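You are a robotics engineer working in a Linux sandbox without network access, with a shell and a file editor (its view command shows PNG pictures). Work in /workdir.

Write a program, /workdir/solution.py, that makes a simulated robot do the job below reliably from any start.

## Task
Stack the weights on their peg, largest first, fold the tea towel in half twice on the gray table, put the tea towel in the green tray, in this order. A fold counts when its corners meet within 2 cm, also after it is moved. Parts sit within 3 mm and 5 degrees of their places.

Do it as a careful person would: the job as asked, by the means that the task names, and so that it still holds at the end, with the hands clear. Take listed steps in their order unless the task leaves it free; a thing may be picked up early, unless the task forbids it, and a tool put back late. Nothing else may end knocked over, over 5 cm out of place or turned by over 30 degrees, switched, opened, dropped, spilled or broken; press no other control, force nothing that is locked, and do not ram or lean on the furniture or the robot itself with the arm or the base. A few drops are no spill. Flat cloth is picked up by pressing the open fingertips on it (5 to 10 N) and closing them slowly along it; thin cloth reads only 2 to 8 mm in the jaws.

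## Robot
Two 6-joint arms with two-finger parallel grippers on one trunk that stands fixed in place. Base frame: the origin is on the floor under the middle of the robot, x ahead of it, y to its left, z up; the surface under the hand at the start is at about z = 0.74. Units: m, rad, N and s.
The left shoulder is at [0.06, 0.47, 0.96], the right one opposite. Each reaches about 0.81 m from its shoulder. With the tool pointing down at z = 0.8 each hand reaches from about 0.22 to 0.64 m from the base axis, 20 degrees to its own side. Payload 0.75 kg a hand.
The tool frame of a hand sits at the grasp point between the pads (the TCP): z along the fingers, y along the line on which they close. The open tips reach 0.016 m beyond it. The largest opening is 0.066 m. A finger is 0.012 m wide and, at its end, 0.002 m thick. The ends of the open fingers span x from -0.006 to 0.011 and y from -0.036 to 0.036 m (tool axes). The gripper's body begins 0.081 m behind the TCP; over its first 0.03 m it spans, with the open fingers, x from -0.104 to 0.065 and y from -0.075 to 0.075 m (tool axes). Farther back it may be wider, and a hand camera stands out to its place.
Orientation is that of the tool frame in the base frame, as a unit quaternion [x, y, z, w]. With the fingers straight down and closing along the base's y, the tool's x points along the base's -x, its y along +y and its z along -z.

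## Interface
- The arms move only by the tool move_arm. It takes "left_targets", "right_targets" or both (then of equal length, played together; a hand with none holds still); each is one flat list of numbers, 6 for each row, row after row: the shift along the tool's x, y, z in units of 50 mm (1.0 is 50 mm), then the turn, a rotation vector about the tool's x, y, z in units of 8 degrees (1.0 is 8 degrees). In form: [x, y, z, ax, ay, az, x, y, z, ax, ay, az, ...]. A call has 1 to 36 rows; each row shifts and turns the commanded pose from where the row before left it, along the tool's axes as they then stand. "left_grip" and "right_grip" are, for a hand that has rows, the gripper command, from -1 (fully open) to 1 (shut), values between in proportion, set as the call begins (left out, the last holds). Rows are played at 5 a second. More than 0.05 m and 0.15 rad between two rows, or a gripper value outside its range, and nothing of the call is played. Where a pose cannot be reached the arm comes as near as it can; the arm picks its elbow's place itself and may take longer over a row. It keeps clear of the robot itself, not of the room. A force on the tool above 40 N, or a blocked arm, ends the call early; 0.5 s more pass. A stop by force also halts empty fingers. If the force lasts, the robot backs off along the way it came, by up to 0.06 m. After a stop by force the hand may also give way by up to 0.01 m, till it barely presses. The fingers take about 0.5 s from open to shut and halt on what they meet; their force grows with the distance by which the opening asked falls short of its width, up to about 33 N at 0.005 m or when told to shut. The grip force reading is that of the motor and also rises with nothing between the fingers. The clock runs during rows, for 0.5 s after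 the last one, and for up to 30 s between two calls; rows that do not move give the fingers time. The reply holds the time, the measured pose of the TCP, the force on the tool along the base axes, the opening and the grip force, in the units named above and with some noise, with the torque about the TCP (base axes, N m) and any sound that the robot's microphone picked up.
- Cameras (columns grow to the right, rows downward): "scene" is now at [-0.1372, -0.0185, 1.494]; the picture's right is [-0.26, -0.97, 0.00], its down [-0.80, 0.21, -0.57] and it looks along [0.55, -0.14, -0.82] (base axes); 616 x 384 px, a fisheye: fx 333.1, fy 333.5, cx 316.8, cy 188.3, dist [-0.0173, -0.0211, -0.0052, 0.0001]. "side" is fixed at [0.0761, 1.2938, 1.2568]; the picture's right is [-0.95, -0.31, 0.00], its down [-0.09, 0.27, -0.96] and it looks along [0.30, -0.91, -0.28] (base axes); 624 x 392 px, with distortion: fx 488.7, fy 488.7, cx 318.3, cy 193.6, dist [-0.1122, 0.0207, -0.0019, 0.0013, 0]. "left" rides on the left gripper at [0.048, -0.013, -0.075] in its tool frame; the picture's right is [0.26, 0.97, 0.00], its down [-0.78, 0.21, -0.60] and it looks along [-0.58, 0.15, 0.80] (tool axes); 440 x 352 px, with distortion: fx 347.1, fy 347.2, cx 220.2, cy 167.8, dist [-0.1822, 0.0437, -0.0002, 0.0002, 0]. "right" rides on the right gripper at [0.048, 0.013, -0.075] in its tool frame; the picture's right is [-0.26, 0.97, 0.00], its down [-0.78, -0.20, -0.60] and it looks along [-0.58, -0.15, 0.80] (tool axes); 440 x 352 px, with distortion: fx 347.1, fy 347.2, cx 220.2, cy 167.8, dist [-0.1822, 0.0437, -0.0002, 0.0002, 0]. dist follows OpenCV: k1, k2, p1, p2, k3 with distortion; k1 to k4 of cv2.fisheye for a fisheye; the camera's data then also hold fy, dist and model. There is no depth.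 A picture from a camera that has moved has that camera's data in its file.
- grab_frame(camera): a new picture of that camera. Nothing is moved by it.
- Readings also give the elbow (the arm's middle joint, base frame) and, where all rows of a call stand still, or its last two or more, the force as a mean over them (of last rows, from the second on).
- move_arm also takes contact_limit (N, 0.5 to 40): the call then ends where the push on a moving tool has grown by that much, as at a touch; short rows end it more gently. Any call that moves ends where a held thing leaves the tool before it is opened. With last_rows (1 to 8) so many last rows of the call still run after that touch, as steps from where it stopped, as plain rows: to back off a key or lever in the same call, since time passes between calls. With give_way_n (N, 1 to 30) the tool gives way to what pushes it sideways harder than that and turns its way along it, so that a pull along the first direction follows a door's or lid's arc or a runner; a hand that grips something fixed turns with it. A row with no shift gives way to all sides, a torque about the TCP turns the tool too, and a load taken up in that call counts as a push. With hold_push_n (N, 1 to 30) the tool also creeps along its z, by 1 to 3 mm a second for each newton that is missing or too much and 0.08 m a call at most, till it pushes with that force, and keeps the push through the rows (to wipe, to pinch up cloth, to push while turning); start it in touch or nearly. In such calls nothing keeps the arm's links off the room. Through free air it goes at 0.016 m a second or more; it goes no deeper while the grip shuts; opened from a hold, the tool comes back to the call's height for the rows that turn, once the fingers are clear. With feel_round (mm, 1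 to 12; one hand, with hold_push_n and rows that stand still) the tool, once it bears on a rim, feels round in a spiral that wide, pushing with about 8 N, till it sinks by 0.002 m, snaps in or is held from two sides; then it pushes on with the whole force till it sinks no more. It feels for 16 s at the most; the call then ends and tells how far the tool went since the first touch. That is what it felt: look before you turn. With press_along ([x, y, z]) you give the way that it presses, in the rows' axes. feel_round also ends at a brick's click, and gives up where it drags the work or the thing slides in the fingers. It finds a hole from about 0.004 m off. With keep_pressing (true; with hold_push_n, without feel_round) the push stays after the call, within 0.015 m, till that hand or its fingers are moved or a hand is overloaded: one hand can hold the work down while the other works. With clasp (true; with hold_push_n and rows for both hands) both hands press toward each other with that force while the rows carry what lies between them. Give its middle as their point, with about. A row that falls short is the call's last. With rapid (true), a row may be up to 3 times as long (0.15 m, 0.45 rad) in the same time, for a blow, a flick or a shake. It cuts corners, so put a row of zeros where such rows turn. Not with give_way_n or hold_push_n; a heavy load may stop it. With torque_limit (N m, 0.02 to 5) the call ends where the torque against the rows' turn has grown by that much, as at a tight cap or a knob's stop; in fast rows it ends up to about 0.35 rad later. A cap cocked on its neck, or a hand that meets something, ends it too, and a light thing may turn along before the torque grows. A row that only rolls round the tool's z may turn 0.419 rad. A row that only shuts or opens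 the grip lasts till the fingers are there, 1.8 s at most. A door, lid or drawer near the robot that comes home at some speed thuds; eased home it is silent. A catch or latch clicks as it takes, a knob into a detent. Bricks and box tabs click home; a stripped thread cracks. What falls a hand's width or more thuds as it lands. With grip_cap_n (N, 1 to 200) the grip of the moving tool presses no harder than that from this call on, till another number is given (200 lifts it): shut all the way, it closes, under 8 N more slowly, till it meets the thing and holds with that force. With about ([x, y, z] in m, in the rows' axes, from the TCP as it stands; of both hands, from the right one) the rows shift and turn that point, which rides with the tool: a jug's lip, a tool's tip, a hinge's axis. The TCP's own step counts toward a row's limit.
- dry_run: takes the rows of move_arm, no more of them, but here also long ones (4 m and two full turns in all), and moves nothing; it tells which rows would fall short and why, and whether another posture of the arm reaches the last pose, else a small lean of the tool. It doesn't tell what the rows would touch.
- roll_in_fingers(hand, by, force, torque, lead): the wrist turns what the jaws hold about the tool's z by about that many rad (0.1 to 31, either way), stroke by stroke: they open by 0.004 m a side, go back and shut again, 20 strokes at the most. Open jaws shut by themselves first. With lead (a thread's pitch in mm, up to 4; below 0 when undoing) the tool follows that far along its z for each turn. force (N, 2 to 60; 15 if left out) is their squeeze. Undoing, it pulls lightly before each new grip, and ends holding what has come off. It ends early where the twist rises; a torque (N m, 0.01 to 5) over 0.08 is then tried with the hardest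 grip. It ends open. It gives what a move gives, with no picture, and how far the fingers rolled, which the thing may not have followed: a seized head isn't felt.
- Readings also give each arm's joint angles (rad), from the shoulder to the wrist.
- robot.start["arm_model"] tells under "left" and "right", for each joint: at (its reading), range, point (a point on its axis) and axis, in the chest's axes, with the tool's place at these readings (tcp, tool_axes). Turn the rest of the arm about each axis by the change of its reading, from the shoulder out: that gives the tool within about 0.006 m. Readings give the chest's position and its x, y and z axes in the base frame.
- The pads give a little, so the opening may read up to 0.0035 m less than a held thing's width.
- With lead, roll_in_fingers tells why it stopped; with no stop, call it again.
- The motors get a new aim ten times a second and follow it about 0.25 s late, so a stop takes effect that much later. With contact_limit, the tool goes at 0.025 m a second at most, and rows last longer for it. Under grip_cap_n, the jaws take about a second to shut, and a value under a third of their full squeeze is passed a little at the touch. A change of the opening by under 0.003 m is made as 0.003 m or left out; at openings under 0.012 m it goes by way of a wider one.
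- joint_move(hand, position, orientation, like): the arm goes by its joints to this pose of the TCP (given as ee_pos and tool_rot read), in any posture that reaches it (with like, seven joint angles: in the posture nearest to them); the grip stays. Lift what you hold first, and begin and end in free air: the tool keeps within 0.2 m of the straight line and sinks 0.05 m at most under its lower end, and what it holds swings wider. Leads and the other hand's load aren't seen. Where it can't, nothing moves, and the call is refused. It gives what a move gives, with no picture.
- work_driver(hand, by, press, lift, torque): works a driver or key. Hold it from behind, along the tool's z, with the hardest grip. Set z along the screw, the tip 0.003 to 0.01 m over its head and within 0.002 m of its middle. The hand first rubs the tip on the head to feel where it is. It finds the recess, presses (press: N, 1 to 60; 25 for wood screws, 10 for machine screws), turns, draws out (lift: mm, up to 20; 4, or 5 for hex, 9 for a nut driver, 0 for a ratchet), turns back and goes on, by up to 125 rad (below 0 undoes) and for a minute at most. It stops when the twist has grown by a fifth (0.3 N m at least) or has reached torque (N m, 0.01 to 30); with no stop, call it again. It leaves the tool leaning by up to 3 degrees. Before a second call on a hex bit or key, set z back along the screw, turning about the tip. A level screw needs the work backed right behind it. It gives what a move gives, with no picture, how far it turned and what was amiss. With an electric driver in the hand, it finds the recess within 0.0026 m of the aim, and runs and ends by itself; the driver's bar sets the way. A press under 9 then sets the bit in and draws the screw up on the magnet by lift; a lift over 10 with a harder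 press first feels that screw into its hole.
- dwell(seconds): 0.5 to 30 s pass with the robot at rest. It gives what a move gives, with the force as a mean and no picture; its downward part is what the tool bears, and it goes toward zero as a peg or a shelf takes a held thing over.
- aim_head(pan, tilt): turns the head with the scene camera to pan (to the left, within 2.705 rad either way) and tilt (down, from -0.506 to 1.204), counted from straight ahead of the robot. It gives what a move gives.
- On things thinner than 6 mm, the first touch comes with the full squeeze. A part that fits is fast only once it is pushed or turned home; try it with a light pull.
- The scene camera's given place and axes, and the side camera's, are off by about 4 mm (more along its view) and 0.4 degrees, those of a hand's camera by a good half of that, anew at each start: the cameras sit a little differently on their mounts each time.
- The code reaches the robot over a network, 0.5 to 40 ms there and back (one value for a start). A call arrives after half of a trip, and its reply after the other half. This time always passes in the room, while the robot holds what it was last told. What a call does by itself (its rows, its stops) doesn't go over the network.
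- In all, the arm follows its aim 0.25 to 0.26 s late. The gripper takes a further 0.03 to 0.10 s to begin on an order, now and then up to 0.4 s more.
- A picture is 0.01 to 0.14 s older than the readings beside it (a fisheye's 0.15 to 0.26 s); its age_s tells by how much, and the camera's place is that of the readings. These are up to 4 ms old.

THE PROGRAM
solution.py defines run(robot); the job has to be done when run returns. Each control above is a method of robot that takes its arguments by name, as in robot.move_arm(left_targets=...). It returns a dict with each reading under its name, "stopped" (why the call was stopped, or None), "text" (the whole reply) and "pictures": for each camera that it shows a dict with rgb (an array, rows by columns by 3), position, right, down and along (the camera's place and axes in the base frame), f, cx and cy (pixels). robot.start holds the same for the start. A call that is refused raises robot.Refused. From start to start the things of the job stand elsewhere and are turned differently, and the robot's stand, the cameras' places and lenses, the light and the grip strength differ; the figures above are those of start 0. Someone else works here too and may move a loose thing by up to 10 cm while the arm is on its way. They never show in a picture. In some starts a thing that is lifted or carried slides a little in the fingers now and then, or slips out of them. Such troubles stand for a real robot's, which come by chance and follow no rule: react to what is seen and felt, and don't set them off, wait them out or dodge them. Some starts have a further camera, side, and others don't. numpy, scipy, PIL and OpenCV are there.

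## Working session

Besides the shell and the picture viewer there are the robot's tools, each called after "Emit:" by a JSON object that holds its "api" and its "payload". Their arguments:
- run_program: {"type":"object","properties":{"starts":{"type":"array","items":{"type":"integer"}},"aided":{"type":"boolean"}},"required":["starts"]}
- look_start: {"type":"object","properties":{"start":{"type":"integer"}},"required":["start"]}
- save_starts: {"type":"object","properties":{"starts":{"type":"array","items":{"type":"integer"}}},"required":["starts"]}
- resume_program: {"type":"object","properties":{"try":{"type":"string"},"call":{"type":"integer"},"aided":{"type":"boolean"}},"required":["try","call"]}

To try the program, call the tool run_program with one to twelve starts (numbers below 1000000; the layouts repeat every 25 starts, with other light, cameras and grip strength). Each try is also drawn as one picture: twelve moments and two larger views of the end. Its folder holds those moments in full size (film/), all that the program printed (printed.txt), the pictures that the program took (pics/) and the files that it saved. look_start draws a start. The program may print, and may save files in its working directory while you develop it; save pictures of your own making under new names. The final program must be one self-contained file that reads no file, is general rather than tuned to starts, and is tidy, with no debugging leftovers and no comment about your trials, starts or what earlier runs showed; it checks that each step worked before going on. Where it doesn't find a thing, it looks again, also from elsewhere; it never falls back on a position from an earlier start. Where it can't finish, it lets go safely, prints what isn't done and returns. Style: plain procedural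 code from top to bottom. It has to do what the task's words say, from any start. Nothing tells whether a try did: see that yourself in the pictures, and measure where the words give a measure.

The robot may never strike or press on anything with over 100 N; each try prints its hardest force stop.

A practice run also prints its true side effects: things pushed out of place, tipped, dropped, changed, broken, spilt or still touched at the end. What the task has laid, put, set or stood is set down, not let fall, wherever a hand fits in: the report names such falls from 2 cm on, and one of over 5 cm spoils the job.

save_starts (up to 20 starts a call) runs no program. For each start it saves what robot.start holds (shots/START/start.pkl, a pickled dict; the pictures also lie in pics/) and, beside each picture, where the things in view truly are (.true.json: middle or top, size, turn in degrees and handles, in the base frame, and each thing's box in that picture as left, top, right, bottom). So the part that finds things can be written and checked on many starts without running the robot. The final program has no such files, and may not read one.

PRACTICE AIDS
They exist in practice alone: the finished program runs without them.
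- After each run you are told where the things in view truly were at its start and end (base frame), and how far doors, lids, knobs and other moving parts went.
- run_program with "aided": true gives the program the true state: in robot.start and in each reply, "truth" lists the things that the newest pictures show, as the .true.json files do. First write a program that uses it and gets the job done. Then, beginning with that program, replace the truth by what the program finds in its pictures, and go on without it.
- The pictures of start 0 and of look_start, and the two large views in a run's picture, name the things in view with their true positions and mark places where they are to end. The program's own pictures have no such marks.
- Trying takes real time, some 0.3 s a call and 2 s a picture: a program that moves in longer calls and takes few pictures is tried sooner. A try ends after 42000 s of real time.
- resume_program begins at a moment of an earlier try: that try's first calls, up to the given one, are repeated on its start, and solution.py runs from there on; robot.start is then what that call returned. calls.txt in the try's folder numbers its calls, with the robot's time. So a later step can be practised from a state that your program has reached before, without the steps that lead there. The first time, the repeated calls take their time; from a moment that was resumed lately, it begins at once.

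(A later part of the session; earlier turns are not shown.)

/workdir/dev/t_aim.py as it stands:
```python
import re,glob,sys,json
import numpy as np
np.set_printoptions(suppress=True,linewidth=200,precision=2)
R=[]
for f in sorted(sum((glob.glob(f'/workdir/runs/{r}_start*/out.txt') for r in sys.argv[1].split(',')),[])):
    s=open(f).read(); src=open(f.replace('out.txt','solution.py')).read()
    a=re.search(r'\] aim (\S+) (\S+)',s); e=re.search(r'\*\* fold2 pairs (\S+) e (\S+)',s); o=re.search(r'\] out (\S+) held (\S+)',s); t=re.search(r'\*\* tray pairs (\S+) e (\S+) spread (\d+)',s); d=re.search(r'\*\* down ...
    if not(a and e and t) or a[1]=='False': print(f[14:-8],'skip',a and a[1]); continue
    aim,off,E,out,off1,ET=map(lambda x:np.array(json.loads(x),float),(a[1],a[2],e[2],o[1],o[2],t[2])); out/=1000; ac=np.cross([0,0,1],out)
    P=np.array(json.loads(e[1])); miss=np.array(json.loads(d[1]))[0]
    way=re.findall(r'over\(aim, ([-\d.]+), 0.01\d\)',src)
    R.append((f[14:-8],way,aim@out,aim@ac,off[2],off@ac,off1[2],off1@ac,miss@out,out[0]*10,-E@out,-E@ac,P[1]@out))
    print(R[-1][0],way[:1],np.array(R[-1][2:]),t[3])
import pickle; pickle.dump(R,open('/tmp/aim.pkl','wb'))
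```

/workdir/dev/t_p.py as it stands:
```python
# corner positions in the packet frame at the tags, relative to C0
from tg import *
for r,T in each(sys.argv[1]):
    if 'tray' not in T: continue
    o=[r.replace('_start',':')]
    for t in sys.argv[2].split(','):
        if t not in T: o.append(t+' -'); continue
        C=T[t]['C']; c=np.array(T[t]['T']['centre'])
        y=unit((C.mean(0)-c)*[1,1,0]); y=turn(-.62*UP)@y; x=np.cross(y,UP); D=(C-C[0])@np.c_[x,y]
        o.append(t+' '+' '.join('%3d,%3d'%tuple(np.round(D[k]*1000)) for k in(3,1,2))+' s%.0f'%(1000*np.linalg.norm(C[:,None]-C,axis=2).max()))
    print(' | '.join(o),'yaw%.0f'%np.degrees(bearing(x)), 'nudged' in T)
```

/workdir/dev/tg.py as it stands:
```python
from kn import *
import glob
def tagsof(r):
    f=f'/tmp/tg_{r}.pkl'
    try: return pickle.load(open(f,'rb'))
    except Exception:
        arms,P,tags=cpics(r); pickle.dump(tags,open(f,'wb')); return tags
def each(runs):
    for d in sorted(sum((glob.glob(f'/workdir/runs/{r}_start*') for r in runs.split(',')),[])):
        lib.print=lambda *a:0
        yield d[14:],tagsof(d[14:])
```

Emit:
{"api": "run_program", "payload": {"starts": [208,213,216,220,221,222,223,224,225,226,227,228], "aided": true}}

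```text
start 208: the program ran to its end; ended at 453 s after 357 calls; force stops 0; side effects: none; picture: runs/052_start208/film.png
truly, at the start (base frame, m): peg stand middle [0.597, 0.278, 0.792], turned -97.0 degrees; blue pattern weight middle [0.297, 0.421, 0.755], turned 11.0 degrees; orange pattern weight middle [0.418, 0.283, 0.753], turned -77.0 degrees; purple pattern weight middle [0.289, 0.319, 0.753], turned -33.0 degrees; yellow pattern weight middle [0.443, 0.368, 0.756], turned 48.0 degrees; red pattern weight middle [0.541, 0.384, 0.756], turned -114.0 degrees; tea towel middle [0.471, 0.047, 0.741], its own corners [[0.309, 0.277, 0.741], [0.312, -0.166, 0.741], [0.627, -0.176, 0.742], [0.625, 0.267, 0.741]], 100% lying open; gray table top [0.632, -0.13, 0.74], turned 90.0 degrees; linen tray top [0.594, -0.373, 0.744], turned -68.0 degrees; weights board middle [0.452, 0.395, 0.744], turned 90.0 degrees
truly, at the end (base frame, m): peg stand middle [0.591, 0.32, 0.795], turned -99.0 degrees; blue pattern weight middle [0.591, 0.32, 0.768], turned 134.0 degrees; orange pattern weight middle [0.59, 0.321, 0.782], turned -43.0 degrees; purple pattern weight middle [0.591, 0.319, 0.796], turned 105.0 degrees; yellow pattern weight middle [0.59, 0.319, 0.81], turned 47.0 degrees; red pattern weight middle [0.591, 0.32, 0.824], turned -122.0 degrees; tea towel middle [0.607, -0.378, 0.749], its own corners [[0.502, -0.296, 0.745], [0.509, -0.297, 0.749], [0.502, -0.295, 0.751], [0.504, -0.313, 0.745]], 27% lying open; gray table top [0.632, -0.13, 0.74], turned 90.0 degrees; linen tray top [0.594, -0.373, 0.744], turned -68.0 degrees; weights board middle [0.453, 0.397, 0.744], turned 89.0 degrees

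start 213: the program ran to its end; ended at 398 s after 335 calls; force stops 0; side effects: none; picture: runs/052_start213/film.png
truly, at the start (base frame, m): peg stand middle [0.38, 0.297, 0.795], turned -177.0 degrees; blue pattern weight middle [0.484, 0.281, 0.756], turned -167.0 degrees; orange pattern weight middle [0.391, 0.135, 0.755], turned 71.0 degrees; purple pattern weight middle [0.299, 0.328, 0.756], turned 85.0 degrees; yellow pattern weight middle [0.292, 0.262, 0.756], turned -17.0 degrees; red pattern weight middle [0.565, 0.159, 0.754], turned -138.0 degrees; tea towel middle [0.421, -0.103, 0.741], its own corners [[0.259, 0.127, 0.741], [0.261, -0.317, 0.741], [0.577, -0.326, 0.742], [0.575, 0.117, 0.741]], 100% lying open; gray table top [0.582, -0.28, 0.74], turned 90.0 degrees; linen tray top [0.483, -0.544, 0.744], turned -67.0 degrees; weights board middle [0.413, 0.234, 0.744], turned 87.0 degrees
truly, at the end (base frame, m): peg stand middle [0.381, 0.294, 0.795], turned -177.0 degrees; blue pattern weight middle [0.381, 0.293, 0.768], turned 172.0 degrees; orange pattern weight middle [0.381, 0.294, 0.782], turned 107.0 degrees; purple pattern weight middle [0.381, 0.294, 0.796], turned -33.0 degrees; yellow pattern weight middle [0.38, 0.294, 0.81], turned -63.0 degrees; red pattern weight middle [0.381, 0.295, 0.824], turned 177.0 degrees; tea towel middle [0.488, -0.544, 0.749], its own corners [[0.388, -0.453, 0.745], [0.391, -0.463, 0.749], [0.384, -0.464, 0.751], [0.39, -0.468, 0.745]], 26% lying open; gray table top [0.582, -0.28, 0.74], turned 90.0 degrees; linen tray top [0.483, -0.544, 0.744], turned -67.0 degrees; green tray middle [0.483, -0.544, 0.755], turned -67.0 degrees

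start 216: the program ran to its end; ended at 538 s after 439 calls; force stops 0; side effects: none; picture: runs/052_start216/film.png
truly, at the start (base frame, m): peg stand middle [0.615, 0.343, 0.793], turned 163.0 degrees; blue pattern weight middle [0.293, 0.385, 0.754], turned 150.0 degrees; orange pattern weight middle [0.488, 0.294, 0.756], turned 98.0 degrees; purple pattern weight middle [0.285, 0.233, 0.747], turned 142.0 degrees; yellow pattern weight middle [0.381, 0.373, 0.756], turned -18.0 degrees; red pattern weight middle [0.499, 0.365, 0.756], turned 148.0 degrees; tea towel middle [0.471, -0.003, 0.741], its own corners [[0.309, 0.227, 0.741], [0.311, -0.217, 0.741], [0.627, -0.226, 0.742], [0.625, 0.217, 0.741]], 100% lying open; gray table top [0.632, -0.18, 0.74], turned 90.0 degrees; linen tray top [0.599, -0.422, 0.744], turned -93.0 degrees; weights board middle [0.452, 0.345, 0.744], turned 90.0 degrees
truly, at the end (base frame, m): peg stand middle [0.579, 0.338, 0.795], turned 161.0 degrees; blue pattern weight middle [0.578, 0.337, 0.768], turned -63.0 degrees; orange pattern weight middle [0.578, 0.337, 0.782], turned 129.0 degrees; purple pattern weight middle [0.579, 0.338, 0.796], turned 114.0 degrees; yellow pattern weight middle [0.578, 0.339, 0.81], turned -15.0 degrees; red pattern weight middle [0.579, 0.338, 0.824], turned 147.0 degrees; tea towel middle [0.604, -0.424, 0.749], its own corners [[0.54, -0.304, 0.745], [0.544, -0.313, 0.749], [0.533, -0.315, 0.751], [0.542, -0.319, 0.745]], 26% lying open; gray table top [0.632, -0.18, 0.74], turned 90.0 degrees; linen tray top [0.599, -0.422, 0.744], turned -93.0 degrees; weights board middle [0.452, 0.345, 0.744], turned 90.0 degrees

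start 220: the program ran to its end; ended at 434 s after 358 calls; force stops 0; side effects: none; picture: runs/052_start220/film.png
truly, at the start (base frame, m): peg stand middle [0.614, 0.311, 0.793], turned 138.0 degrees; blue pattern weight middle [0.293, 0.388, 0.754], turned 72.0 degrees; orange pattern weight middle [0.437, 0.3, 0.756], turned 90.0 degrees; purple pattern weight middle [0.29, 0.273, 0.753], turned 117.0 degrees; yellow pattern weight middle [0.416, 0.438, 0.756], turned 159.0 degrees; red pattern weight middle [0.511, 0.309, 0.756], turned -88.0 degrees; tea towel middle [0.504, -0.004, 0.741], its own corners [[0.337, 0.222, 0.741], [0.35, -0.221, 0.741], [0.665, -0.223, 0.742], [0.653, 0.22, 0.741]], 100% lying open; gray table top [0.632, -0.18, 0.74], turned 90.0 degrees; linen tray top [0.557, -0.444, 0.744], turned -96.0 degrees; weights board middle [0.452, 0.345, 0.744], turned 90.0 degrees
truly, at the end (base frame, m): peg stand middle [0.584, 0.31, 0.795], turned 138.0 degrees; blue pattern weight middle [0.584, 0.31, 0.768], turned -158.0 degrees; orange pattern weight middle [0.585, 0.31, 0.782], turned 96.0 degrees; purple pattern weight middle [0.584, 0.31, 0.796], turned -99.0 degrees; yellow pattern weight middle [0.584, 0.31, 0.81], turned 146.0 degrees; red pattern weight middle [0.584, 0.309, 0.824], turned -86.0 degrees; tea towel middle [0.562, -0.443, 0.749], its own corners [[0.495, -0.327, 0.746], [0.498, -0.336, 0.748], [0.486, -0.338, 0.751], [0.495, -0.339, 0.745]], 26% lying open; gray table top [0.632, -0.18, 0.74], turned 90.0 degrees; linen tray top [0.557, -0.444, 0.744], turned -96.0 degrees; green tray middle [0.557, -0.444, 0.755], turned -96.0 degrees

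start 221: the program ran to its end; ended at 425 s after 341 calls; force stops 0; side effects: none; picture: runs/052_start221/film.png
truly, at the start (base frame, m): peg stand middle [0.592, 0.293, 0.795], turned -138.0 degrees; blue pattern weight middle [0.299, 0.386, 0.753], turned -100.0 degrees; orange pattern weight middle [0.298, 0.305, 0.753], turned -84.0 degrees; purple pattern weight middle [0.479, 0.321, 0.756], turned 51.0 degrees; yellow pattern weight middle [0.421, 0.395, 0.756], turned -155.0 degrees; red pattern weight middle [0.454, 0.237, 0.752], turned 122.0 degrees; tea towel middle [0.471, -0.003, 0.741], its own corners [[0.309, 0.227, 0.741], [0.311, -0.217, 0.741], [0.627, -0.226, 0.742], [0.625, 0.217, 0.741]], 100% lying open; gray table top [0.632, -0.18, 0.74], turned 90.0 degrees; linen tray top [0.507, -0.419, 0.744], turned -93.0 degrees; weights board middle [0.465, 0.342, 0.744], turned 88.0 degrees
truly, at the end (base frame, m): peg stand middle [0.593, 0.292, 0.795], turned -138.0 degrees; blue pattern weight middle [0.593, 0.292, 0.768], turned 29.0 degrees; orange pattern weight middle [0.593, 0.293, 0.782], turned 80.0 degrees; purple pattern weight middle [0.593, 0.293, 0.796], turned 51.0 degrees; yellow pattern weight middle [0.592, 0.293, 0.81], turned -162.0 degrees; red pattern weight middle [0.592, 0.292, 0.824], turned 17.0 degrees; tea towel middle [0.516, -0.421, 0.749], its own corners [[0.446, -0.307, 0.745], [0.448, -0.316, 0.749], [0.436, -0.319, 0.751], [0.444, -0.32, 0.745]], 26% lying open; gray table top [0.632, -0.18, 0.74], turned 90.0 degrees; linen tray top [0.507, -0.419, 0.744], turned -93.0 degrees; green tray middle [0.507, -0.419, 0.755], turned -93.0 degrees

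start 222: the program ran to its end; ended at 447 s after 370 calls; force stops 0; side effects: none; picture: runs/052_start222/film.png
truly, at the start (base frame, m): peg stand middle [0.6, 0.307, 0.795], turned -117.0 degrees; blue pattern weight middle [0.387, 0.432, 0.756], turned 123.0 degrees; orange pattern weight middle [0.487, 0.35, 0.756], turned 90.0 degrees; purple pattern weight middle [0.354, 0.337, 0.756], turned -52.0 degrees; yellow pattern weight middle [0.498, 0.414, 0.756], turned 53.0 degrees; red pattern weight middle [0.605, 0.471, 0.756], turned 175.0 degrees; tea towel middle [0.521, 0.047, 0.741], its own corners [[0.359, 0.277, 0.741], [0.361, -0.167, 0.741], [0.677, -0.176, 0.742], [0.675, 0.267, 0.741]], 100% lying open; gray table top [0.682, -0.13, 0.74], turned 90.0 degrees; linen tray top [0.562, -0.393, 0.744], turned -106.0 degrees; weights board middle [0.502, 0.395, 0.744], turned 90.0 degrees
truly, at the end (base frame, m): peg stand middle [0.6, 0.345, 0.795], turned -117.0 degrees; blue pattern weight middle [0.6, 0.344, 0.768], turned 116.0 degrees; orange pattern weight middle [0.6, 0.344, 0.782], turned 94.0 degrees; purple pattern weight middle [0.601, 0.344, 0.796], turned -32.0 degrees; yellow pattern weight middle [0.6, 0.344, 0.81], turned 47.0 degrees; red pattern weight middle [0.601, 0.344, 0.824], turned 166.0 degrees; tea towel middle [0.563, -0.391, 0.749], its own corners [[0.506, -0.27, 0.745], [0.507, -0.279, 0.749], [0.497, -0.278, 0.751], [0.503, -0.284, 0.745]], 26% lying open; gray table top [0.682, -0.13, 0.74], turned 90.0 degrees; linen tray top [0.562, -0.393, 0.744], turned -106.0 degrees; weights board middle [0.502, 0.395, 0.744], turned 90.0 degrees

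start 223: the program ran to its end; ended at 444 s after 363 calls; force stops 0; side effects: none; picture: runs/052_start223/film.png
truly, at the start (base frame, m): peg stand middle [0.548, 0.235, 0.793], turned -61.0 degrees; blue pattern weight middle [0.285, 0.384, 0.753], turned 81.0 degrees; orange pattern weight middle [0.413, 0.304, 0.756], turned 3.0 degrees; purple pattern weight middle [0.32, 0.263, 0.756], turned 136.0 degrees; yellow pattern weight middle [0.472, 0.405, 0.756], turned 65.0 degrees; red pattern weight middle [0.566, 0.414, 0.756], turned -171.0 degrees; tea towel middle [0.471, -0.003, 0.741], its own corners [[0.309, 0.227, 0.741], [0.312, -0.216, 0.741], [0.627, -0.226, 0.742], [0.625, 0.218, 0.741]], 100% lying open; gray table top [0.632, -0.18, 0.74], turned 90.0 degrees; linen tray top [0.56, -0.436, 0.744], turned -65.0 degrees; weights board middle [0.452, 0.345, 0.744], turned 90.0 degrees
truly, at the end (base frame, m): peg stand middle [0.551, 0.275, 0.795], turned -61.0 degrees; blue pattern weight middle [0.551, 0.276, 0.768], turned -152.0 degrees; orange pattern weight middle [0.551, 0.276, 0.782], turned 7.0 degrees; purple pattern weight middle [0.552, 0.276, 0.796], turned 156.0 degrees; yellow pattern weight middle [0.551, 0.275, 0.81], turned 52.0 degrees; red pattern weight middle [0.551, 0.276, 0.824], turned 174.0 degrees; tea towel middle [0.561, -0.435, 0.749], its own corners [[0.45, -0.362, 0.745], [0.456, -0.365, 0.749], [0.448, -0.366, 0.751], [0.452, -0.378, 0.745]], 26% lying open; gray table top [0.632, -0.18, 0.74], turned 90.0 degrees; linen tray top [0.56, -0.436, 0.744], turned -65.0 degrees; weights board middle [0.452, 0.345, 0.744], turned 90.0 degrees

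start 224: the program ran to its end; ended at 513 s after 417 calls; force stops 0; side effects: none; picture: runs/052_start224/film.png
truly, at the start (base frame, m): peg stand middle [0.591, 0.307, 0.795], turned 87.0 degrees; blue pattern weight middle [0.301, 0.292, 0.756], turned 16.0 degrees; orange pattern weight middle [0.465, 0.177, 0.756], turned 170.0 degrees; purple pattern weight middle [0.366, 0.218, 0.756], turned 107.0 degrees; yellow pattern weight middle [0.292, 0.181, 0.755], turned -12.0 degrees; red pattern weight middle [0.578, 0.192, 0.756], turned 101.0 degrees; tea towel middle [0.466, -0.12, 0.741], its own corners [[0.305, 0.11, 0.741], [0.306, -0.333, 0.741], [0.622, -0.343, 0.742], [0.62, 0.1, 0.741]], 100% lying open; gray table top [0.632, -0.28, 0.74], turned 90.0 degrees; linen tray top [0.553, -0.553, 0.744], turned -90.0 degrees; weights board middle [0.447, 0.244, 0.744], turned 89.0 degrees
truly, at the end (base frame, m): peg stand middle [0.578, 0.304, 0.795], turned 87.0 degrees; blue pattern weight middle [0.578, 0.304, 0.768], turned -9.0 degrees; orange pattern weight middle [0.579, 0.304, 0.782], turned 175.0 degrees; purple pattern weight middle [0.579, 0.304, 0.796], turned 128.0 degrees; yellow pattern weight middle [0.578, 0.304, 0.81], turned 128.0 degrees; red pattern weight middle [0.578, 0.304, 0.824], turned 70.0 degrees; tea towel middle [0.559, -0.552, 0.749], its own corners [[0.478, -0.443, 0.745], [0.483, -0.451, 0.749], [0.472, -0.455, 0.751], [0.478, -0.457, 0.745]], 26% lying open; gray table top [0.632, -0.28, 0.74], turned 90.0 degrees; linen tray top [0.553, -0.553, 0.744], turned -90.0 degrees; green tray middle [0.553, -0.553, 0.755], turned -90.0 degrees

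start 225: the program ran to its end; ended at 417 s after 345 calls; force stops 0; side effects: none; picture: runs/052_start225/film.png
truly, at the start (base frame, m): peg stand middle [0.592, 0.283, 0.795], turned -162.0 degrees; blue pattern weight middle [0.38, 0.424, 0.756], turned 70.0 degrees; orange pattern weight middle [0.428, 0.293, 0.756], turned 91.0 degrees; purple pattern weight middle [0.285, 0.287, 0.754], turned -162.0 degrees; yellow pattern weight middle [0.531, 0.411, 0.756], turned -64.0 degrees; red pattern weight middle [0.619, 0.416, 0.747], turned -62.0 degrees; tea towel middle [0.482, -0.017, 0.741], its own corners [[0.321, 0.213, 0.741], [0.322, -0.23, 0.741], [0.637, -0.24, 0.742], [0.637, 0.203, 0.741]], 100% lying open; gray table top [0.632, -0.18, 0.74], turned 90.0 degrees; linen tray top [0.487, -0.432, 0.744], turned -101.0 degrees; weights board middle [0.442, 0.338, 0.744], turned 91.0 degrees
truly, at the end (base frame, m): peg stand middle [0.573, 0.281, 0.795], turned -162.0 degrees; blue pattern weight middle [0.574, 0.28, 0.768], turned 57.0 degrees; orange pattern weight middle [0.574, 0.28, 0.782], turned 96.0 degrees; purple pattern weight middle [0.574, 0.28, 0.796], turned -8.0 degrees; yellow pattern weight middle [0.574, 0.28, 0.81], turned -77.0 degrees; red pattern weight middle [0.574, 0.28, 0.824], turned -86.0 degrees; tea towel middle [0.488, -0.439, 0.749], its own corners [[0.432, -0.32, 0.745], [0.432, -0.329, 0.748], [0.425, -0.318, 0.75], [0.429, -0.335, 0.745]], 27% lying open; gray table top [0.632, -0.18, 0.74], turned 90.0 degrees; linen tray top [0.487, -0.432, 0.744], turned -101.0 degrees; green tray middle [0.487, -0.432, 0.755], turned -101.0 degrees; weights board middle [0.442, 0.338,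 0.744], turned 91.0 degrees

start 226: the program ran to its end; ended at 436 s after 364 calls; force stops 0; side effects: none; picture: runs/052_start226/film.png
truly, at the start (base frame, m): peg stand middle [0.58, 0.302, 0.795], turned -16.0 degrees; blue pattern weight middle [0.6, 0.478, 0.756], turned -153.0 degrees; orange pattern weight middle [0.442, 0.308, 0.756], turned 13.0 degrees; purple pattern weight middle [0.294, 0.455, 0.754], turned -32.0 degrees; yellow pattern weight middle [0.428, 0.407, 0.756], turned 138.0 degrees; red pattern weight middle [0.51, 0.441, 0.756], turned -159.0 degrees; tea towel middle [0.471, 0.047, 0.741], its own corners [[0.309, 0.277, 0.741], [0.312, -0.166, 0.741], [0.627, -0.176, 0.742], [0.625, 0.268, 0.741]], 100% lying open; gray table top [0.632, -0.13, 0.74], turned 90.0 degrees; linen tray top [0.492, -0.333, 0.744], turned -97.0 degrees; weights board middle [0.452, 0.395, 0.744], turned 90.0 degrees
truly, at the end (base frame, m): peg stand middle [0.578, 0.342, 0.795], turned -15.0 degrees; blue pattern weight middle [0.578, 0.342, 0.768], turned -167.0 degrees; orange pattern weight middle [0.578, 0.341, 0.782], turned 22.0 degrees; purple pattern weight middle [0.578, 0.342, 0.796], turned 165.0 degrees; yellow pattern weight middle [0.578, 0.342, 0.81], turned 132.0 degrees; red pattern weight middle [0.579, 0.342, 0.824], turned -178.0 degrees; tea towel middle [0.497, -0.333, 0.749], its own corners [[0.423, -0.217, 0.745], [0.441, -0.223, 0.75], [0.434, -0.22, 0.752], [0.422, -0.233, 0.745]], 27% lying open; gray table top [0.632, -0.13, 0.74], turned 90.0 degrees; linen tray top [0.492, -0.333, 0.744], turned -97.0 degrees; weights board middle [0.452, 0.395, 0.744], turned 90.0 degrees

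start 227: the program ran to its end; ended at 505 s after 413 calls; force stops 0; side effects: none; picture: runs/052_start227/film.png
truly, at the start (base frame, m): peg stand middle [0.672, 0.369, 0.793], turned 82.0 degrees; blue pattern weight middle [0.34, 0.391, 0.753], turned 134.0 degrees; orange pattern weight middle [0.497, 0.255, 0.756], turned -150.0 degrees; purple pattern weight middle [0.423, 0.314, 0.756], turned -87.0 degrees; yellow pattern weight middle [0.49, 0.383, 0.756], turned 88.0 degrees; red pattern weight middle [0.546, 0.4, 0.756], turned 56.0 degrees; tea towel middle [0.557, -0.019, 0.741], its own corners [[0.396, 0.211, 0.741], [0.397, -0.232, 0.741], [0.712, -0.242, 0.742], [0.712, 0.201, 0.741]], 100% lying open; gray table top [0.682, -0.18, 0.74], turned 90.0 degrees; linen tray top [0.644, -0.425, 0.744], turned -99.0 degrees; weights board middle [0.503, 0.338, 0.744], turned 88.0 degrees
truly, at the end (base frame, m): peg stand middle [0.632, 0.374, 0.795], turned 81.0 degrees; blue pattern weight middle [0.633, 0.374, 0.768], turned -98.0 degrees; orange pattern weight middle [0.633, 0.374, 0.782], turned -133.0 degrees; purple pattern weight middle [0.632, 0.373, 0.796], turned -57.0 degrees; yellow pattern weight middle [0.633, 0.373, 0.81], turned 99.0 degrees; red pattern weight middle [0.631, 0.374, 0.824], turned 55.0 degrees; tea towel middle [0.654, -0.427, 0.749], its own corners [[0.596, -0.304, 0.745], [0.597, -0.315, 0.749], [0.587, -0.313, 0.751], [0.594, -0.319, 0.745]], 26% lying open; gray table top [0.682, -0.18, 0.74], turned 90.0 degrees; linen tray top [0.644, -0.425, 0.744], turned -99.0 degrees

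start 228: the program ran to its end; ended at 445 s after 358 calls; force stops 0; side effects: none; picture: runs/052_start228/film.png
truly, at the start (base frame, m): peg stand middle [0.63, 0.335, 0.794], turned -138.0 degrees; blue pattern weight middle [0.367, 0.374, 0.756], turned 94.0 degrees; orange pattern weight middle [0.479, 0.32, 0.756], turned -124.0 degrees; purple pattern weight middle [0.405, 0.263, 0.756], turned 148.0 degrees; yellow pattern weight middle [0.306, 0.295, 0.752], turned -94.0 degrees; red pattern weight middle [0.443, 0.414, 0.756], turned 167.0 degrees; tea towel middle [0.441, -0.005, 0.741], its own corners [[0.273, 0.22, 0.741], [0.288, -0.223, 0.741], [0.603, -0.223, 0.742], [0.589, 0.219, 0.741]], 100% lying open; gray table top [0.632, -0.18, 0.74], turned 90.0 degrees; linen tray top [0.568, -0.406, 0.744], turned -78.0 degrees; weights board middle [0.47, 0.336, 0.744], turned 94.0 degrees
truly, at the end (base frame, m): peg stand middle [0.597, 0.332, 0.795], turned -139.0 degrees; blue pattern weight middle [0.597, 0.332, 0.768], turned 81.0 degrees; orange pattern weight middle [0.597, 0.332, 0.782], turned -120.0 degrees; purple pattern weight middle [0.596, 0.332, 0.796], turned 165.0 degrees; yellow pattern weight middle [0.596, 0.332, 0.81], turned 59.0 degrees; red pattern weight middle [0.596, 0.332, 0.824], turned 164.0 degrees; tea towel middle [0.577, -0.4, 0.748], its own corners [[0.476, -0.311, 0.745], [0.482, -0.318, 0.749], [0.471, -0.322, 0.752], [0.479, -0.324, 0.745]], 27% lying open; gray table top [0.632, -0.18, 0.74], turned 90.0 degrees; linen tray top [0.568, -0.406, 0.744], turned -78.0 degrees
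```

```bash
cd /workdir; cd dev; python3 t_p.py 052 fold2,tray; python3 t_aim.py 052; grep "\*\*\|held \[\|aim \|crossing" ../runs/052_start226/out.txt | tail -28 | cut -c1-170
```

```text
052:208 | fold2  -1,-13  11,  0   7,  5 s21 | tray  -3,-17   6, -3   0,  1 s19 yaw17 False
052:213 | fold2   1,-13   4,-11  -2, -6 s13 | tray  -2,-15   0,-10  -7,-10 s15 yaw15 False
052:216 | fold2   2,-14   6, -7   1, -4 s14 | tray   3,-15   5, -9  -6,-12 s15 yaw-6 False
052:220 | fold2   1,-11   6, -7   0,  0 s13 | tray   1,-12   3, -9  -8,-11 s15 yaw-3 False
052:221 | fold2  -2,-13   4, -9  -4, -4 s13 | tray  -2,-13   2, -9 -10,-12 s17 yaw-1 False
052:222 | fold2   0,-12   5, -8  -2, -3 s12 | tray  -1,-14   2, -9  -8, -9 s14 yaw-8 False
052:223 | fold2  -4,-13   5, -7   0, -1 s14 | tray  -4,-16   4, -5  -3, -3 s16 yaw23 False
052:224 | fold2   0,-13   6, -8   0, -3 s13 | tray  -1,-14   5, -8  -7,-12 s15 yaw3 False
052:225 | fold2  -1,-13   4, -8  -3,  4 s18 | tray  -1,-15   1, -9  -7,  1 s18 yaw-8 False
052:226 | fold2   0,-13  18, -6  13,  0 s21 | tray   0,-16  18, -5  11, -2 s22 yaw-4 False
052:227 | fold2  -1,-14   5,-10  -3, -3 s14 | tray   0,-15   2,-11  -8,-10 s15 yaw-8 False
052:228 | fold2  -1,-12   5, -8  -2, -4 s12 | tray  -1,-13   4, -8  -8, -9 s14 yaw15 False
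052_start208 ['0.01'] [ 0.    0.   -3.    1.   -4.    0.   -1.92  0.4  -7.59 10.31  6.15] 19
052_start213 ['0.01'] [ 5.18  1.46 -1.   -0.99 -2.    0.    0.99  1.05  2.09  0.78  5.6 ] 15
052_start216 ['0.01'] [ 1.99 -0.19  2.   -0.99  2.   -0.99 -1.09  0.95 -0.71  3.08  3.46] 15
052_start220 ['0.01'] [-0.33 -2.98 -1.   -1.99 -1.   -2.98 -0.88  1.1  -1.66  3.2   7.62] 15
052_start221 ['0.01'] [ 0.  0.  2.  2.  3.  3. -1.  0.  0.  1.  5.] 17
052_start222 ['0.01'] [-0.18 -1.99  2.   -1.    5.   -1.   -1.09  0.9  -0.82  2.08  5.61] 14
052_start223 ['0.01'] [ 1.84 -2.14  0.   -1.    1.    0.   -1.    0.75 -2.62  5.21  6.36] 16
052_start224 ['0.01'] [ 0.78 -2.09 -2.   -0.99 -2.   -1.99  0.    1.05 -0.68  3.09  5.6 ] 15
052_start225 ['0.01'] [ 0.8  -2.08  4.    0.    4.   -0.99  0.    0.95 -4.88  1.47 12.61] 18
052_start226 ['0.01'] [ 0.    0.    0.    0.    0.    0.    1.    0.65 -0.96 16.1   6.31] 22
052_start227 ['0.01'] [-1.99  0.2   3.    0.    1.   -1.99 -0.99  1.    0.2   1.99  7.76] 15
052_start228 ['0.01'] [-1.    0.06  0.   -1.   -1.   -1.    0.    0.6   0.12  2.    4.41] 14
[268 328s] crossing 0.39 [354.1 232.7 742. ] [0. 0. 0.]
[278 342s] ** pinch pairs [[-279,11,0],[-278,12,-1]] e [-1,444,-1] spread 534 at [466,274] 0.756 0.92 [3.4, 4.3] 
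[282 349s] ** hang pairs [[-3,12,2],[-6,13,-1]] e [2,442,-2] spread 454 at [210,272] 0.953 0.1 [2.0, 2.4] [[211,261,937],[211,-156,942]]
[285 353s] ** fold1 pairs [[1,12,0],[-1,13,1]] e [12,442,-1] spread 455 at [270,276] 0.767 0.5 [2.0, 2.4] 
[294 366s] ** r-open pairs [[2,13,0],[-42,3,14]] e [6,430,-14] spread 438 at [276,264] 0.892 0.35 [2.0, 54.6] 
[298 369s] ** r-mid pairs [[2,13,0],[-46,-8,17]] e [4,425,-13] spread 436 at [276,264] 0.892 0.35 [2.0, 17.7] 
[301 370s] ** r-in pairs [[2,13,0],[-47,-11,19]] e [4,424,-12] spread 437 at [276,264] 0.892 0.35 [2.0, 17.7] 
[305 372s] ** r-shut pairs [[2,13,0],[-38,-1,14]] e [6,430,-16] spread 438 at [276,264] 0.891 0.35 [2.0, 3.1] 
[309 381s] crossing 0.41 [306.  -18.1 743. ] [  6. -44.   0.]
[311 381s] ** up pairs [[1,13,0],[1,30,31]] e [-10,262,-258] spread 373 at [262,22] 1.015 0.32 [66.0, 3.1] 
[314 384s] crossing 0.48 [ 324.8 -164.   879.8] [ 9.   0.6 -1. ]
[314 384s] out [65,-998,0] held [0,0,0]
[318 387s] ** half pairs [[1,12,0],[0,32,18]] e [-22,127,-105] spread 179 at [262,20] 0.856 0.28 [66.0, 3.1] 
[318 387s] crossing 0.45 [323.  -94.9 815.6] [10.   0.6 -3. ]
[319 387s] crossing 0.42 [305.1 -19.2 743. ] [-0.9 -1.1  0. ]
[319 387s] crossing 0.49 [305.1 -19.2 743. ] [ 0. -0.  0.]
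[319 387s] aim [0,0,0] [0,0,0]
[323 390s] ** down pairs [[1,13,0],[7,42,17]] e [-18,52,-38] spread 85 at [262,20] 0.789 0.27 [66.0, 3.1] [[0,-1,1],[-2,-6,2]]
[327 395s] ** fold2 pairs [[1,13,0],[5,-6,-2]] e [-16,-2,-7] spread 21 at [262,20] 0.784 0.27 [66.0, 65.6] 
[328 395s] crossing 0.41 [316.9 -16.4 747. ] [11.8  2.8  0. ]
[330 399s] crossing 0.41 [316.9 -16.4 747. ] [ 0. -0.  0.]
[341 412s] ** t-ready pairs [[1,13,0],[5,-6,-2]] e [-16,-2,-7] spread 21 at [262,20] 0.784 0.27 [65.6] [[338,-197,740],[0,0,4]]
[344 419s] ** t-in pairs [[1,13,0],[5,-6,-2]] e [-16,-2,-7] spread 21 at [262,20] 0.783 0.27 [65.6] 
[350 422s] ** t-shut pairs [[1,13,0],[5,-6,-2]] e [-16,-3,-7] spread 21 at [262,20] 0.802 0.25 [7.5] 
[351 422s] crossing 0.4 [316.9 -16.4 747. ] [ -1.3 -14.9   0. ]
[354 427s] ** t-end pairs [[2,15,0],[6,-4,-2]] e [-15,-4,-6] spread 22 at [422,-224] 0.813 0.24 [3.1] [[554,-271,740],[524,-358,740],[493,-408,740],[745,-667,0],[176,-984
[358 430s] ** t-down pairs [[1,16,0],[7,-3,-2]] e [-15,-4,-6] spread 22 at [422,-225] 0.794 0.24 [3.1] 
[363 436s] ** tray pairs [[1,16,0],[7,-3,-2]] e [-15,-4,-6] spread 22 at [422,-225] 0.774 0.27 [66.0] 
```

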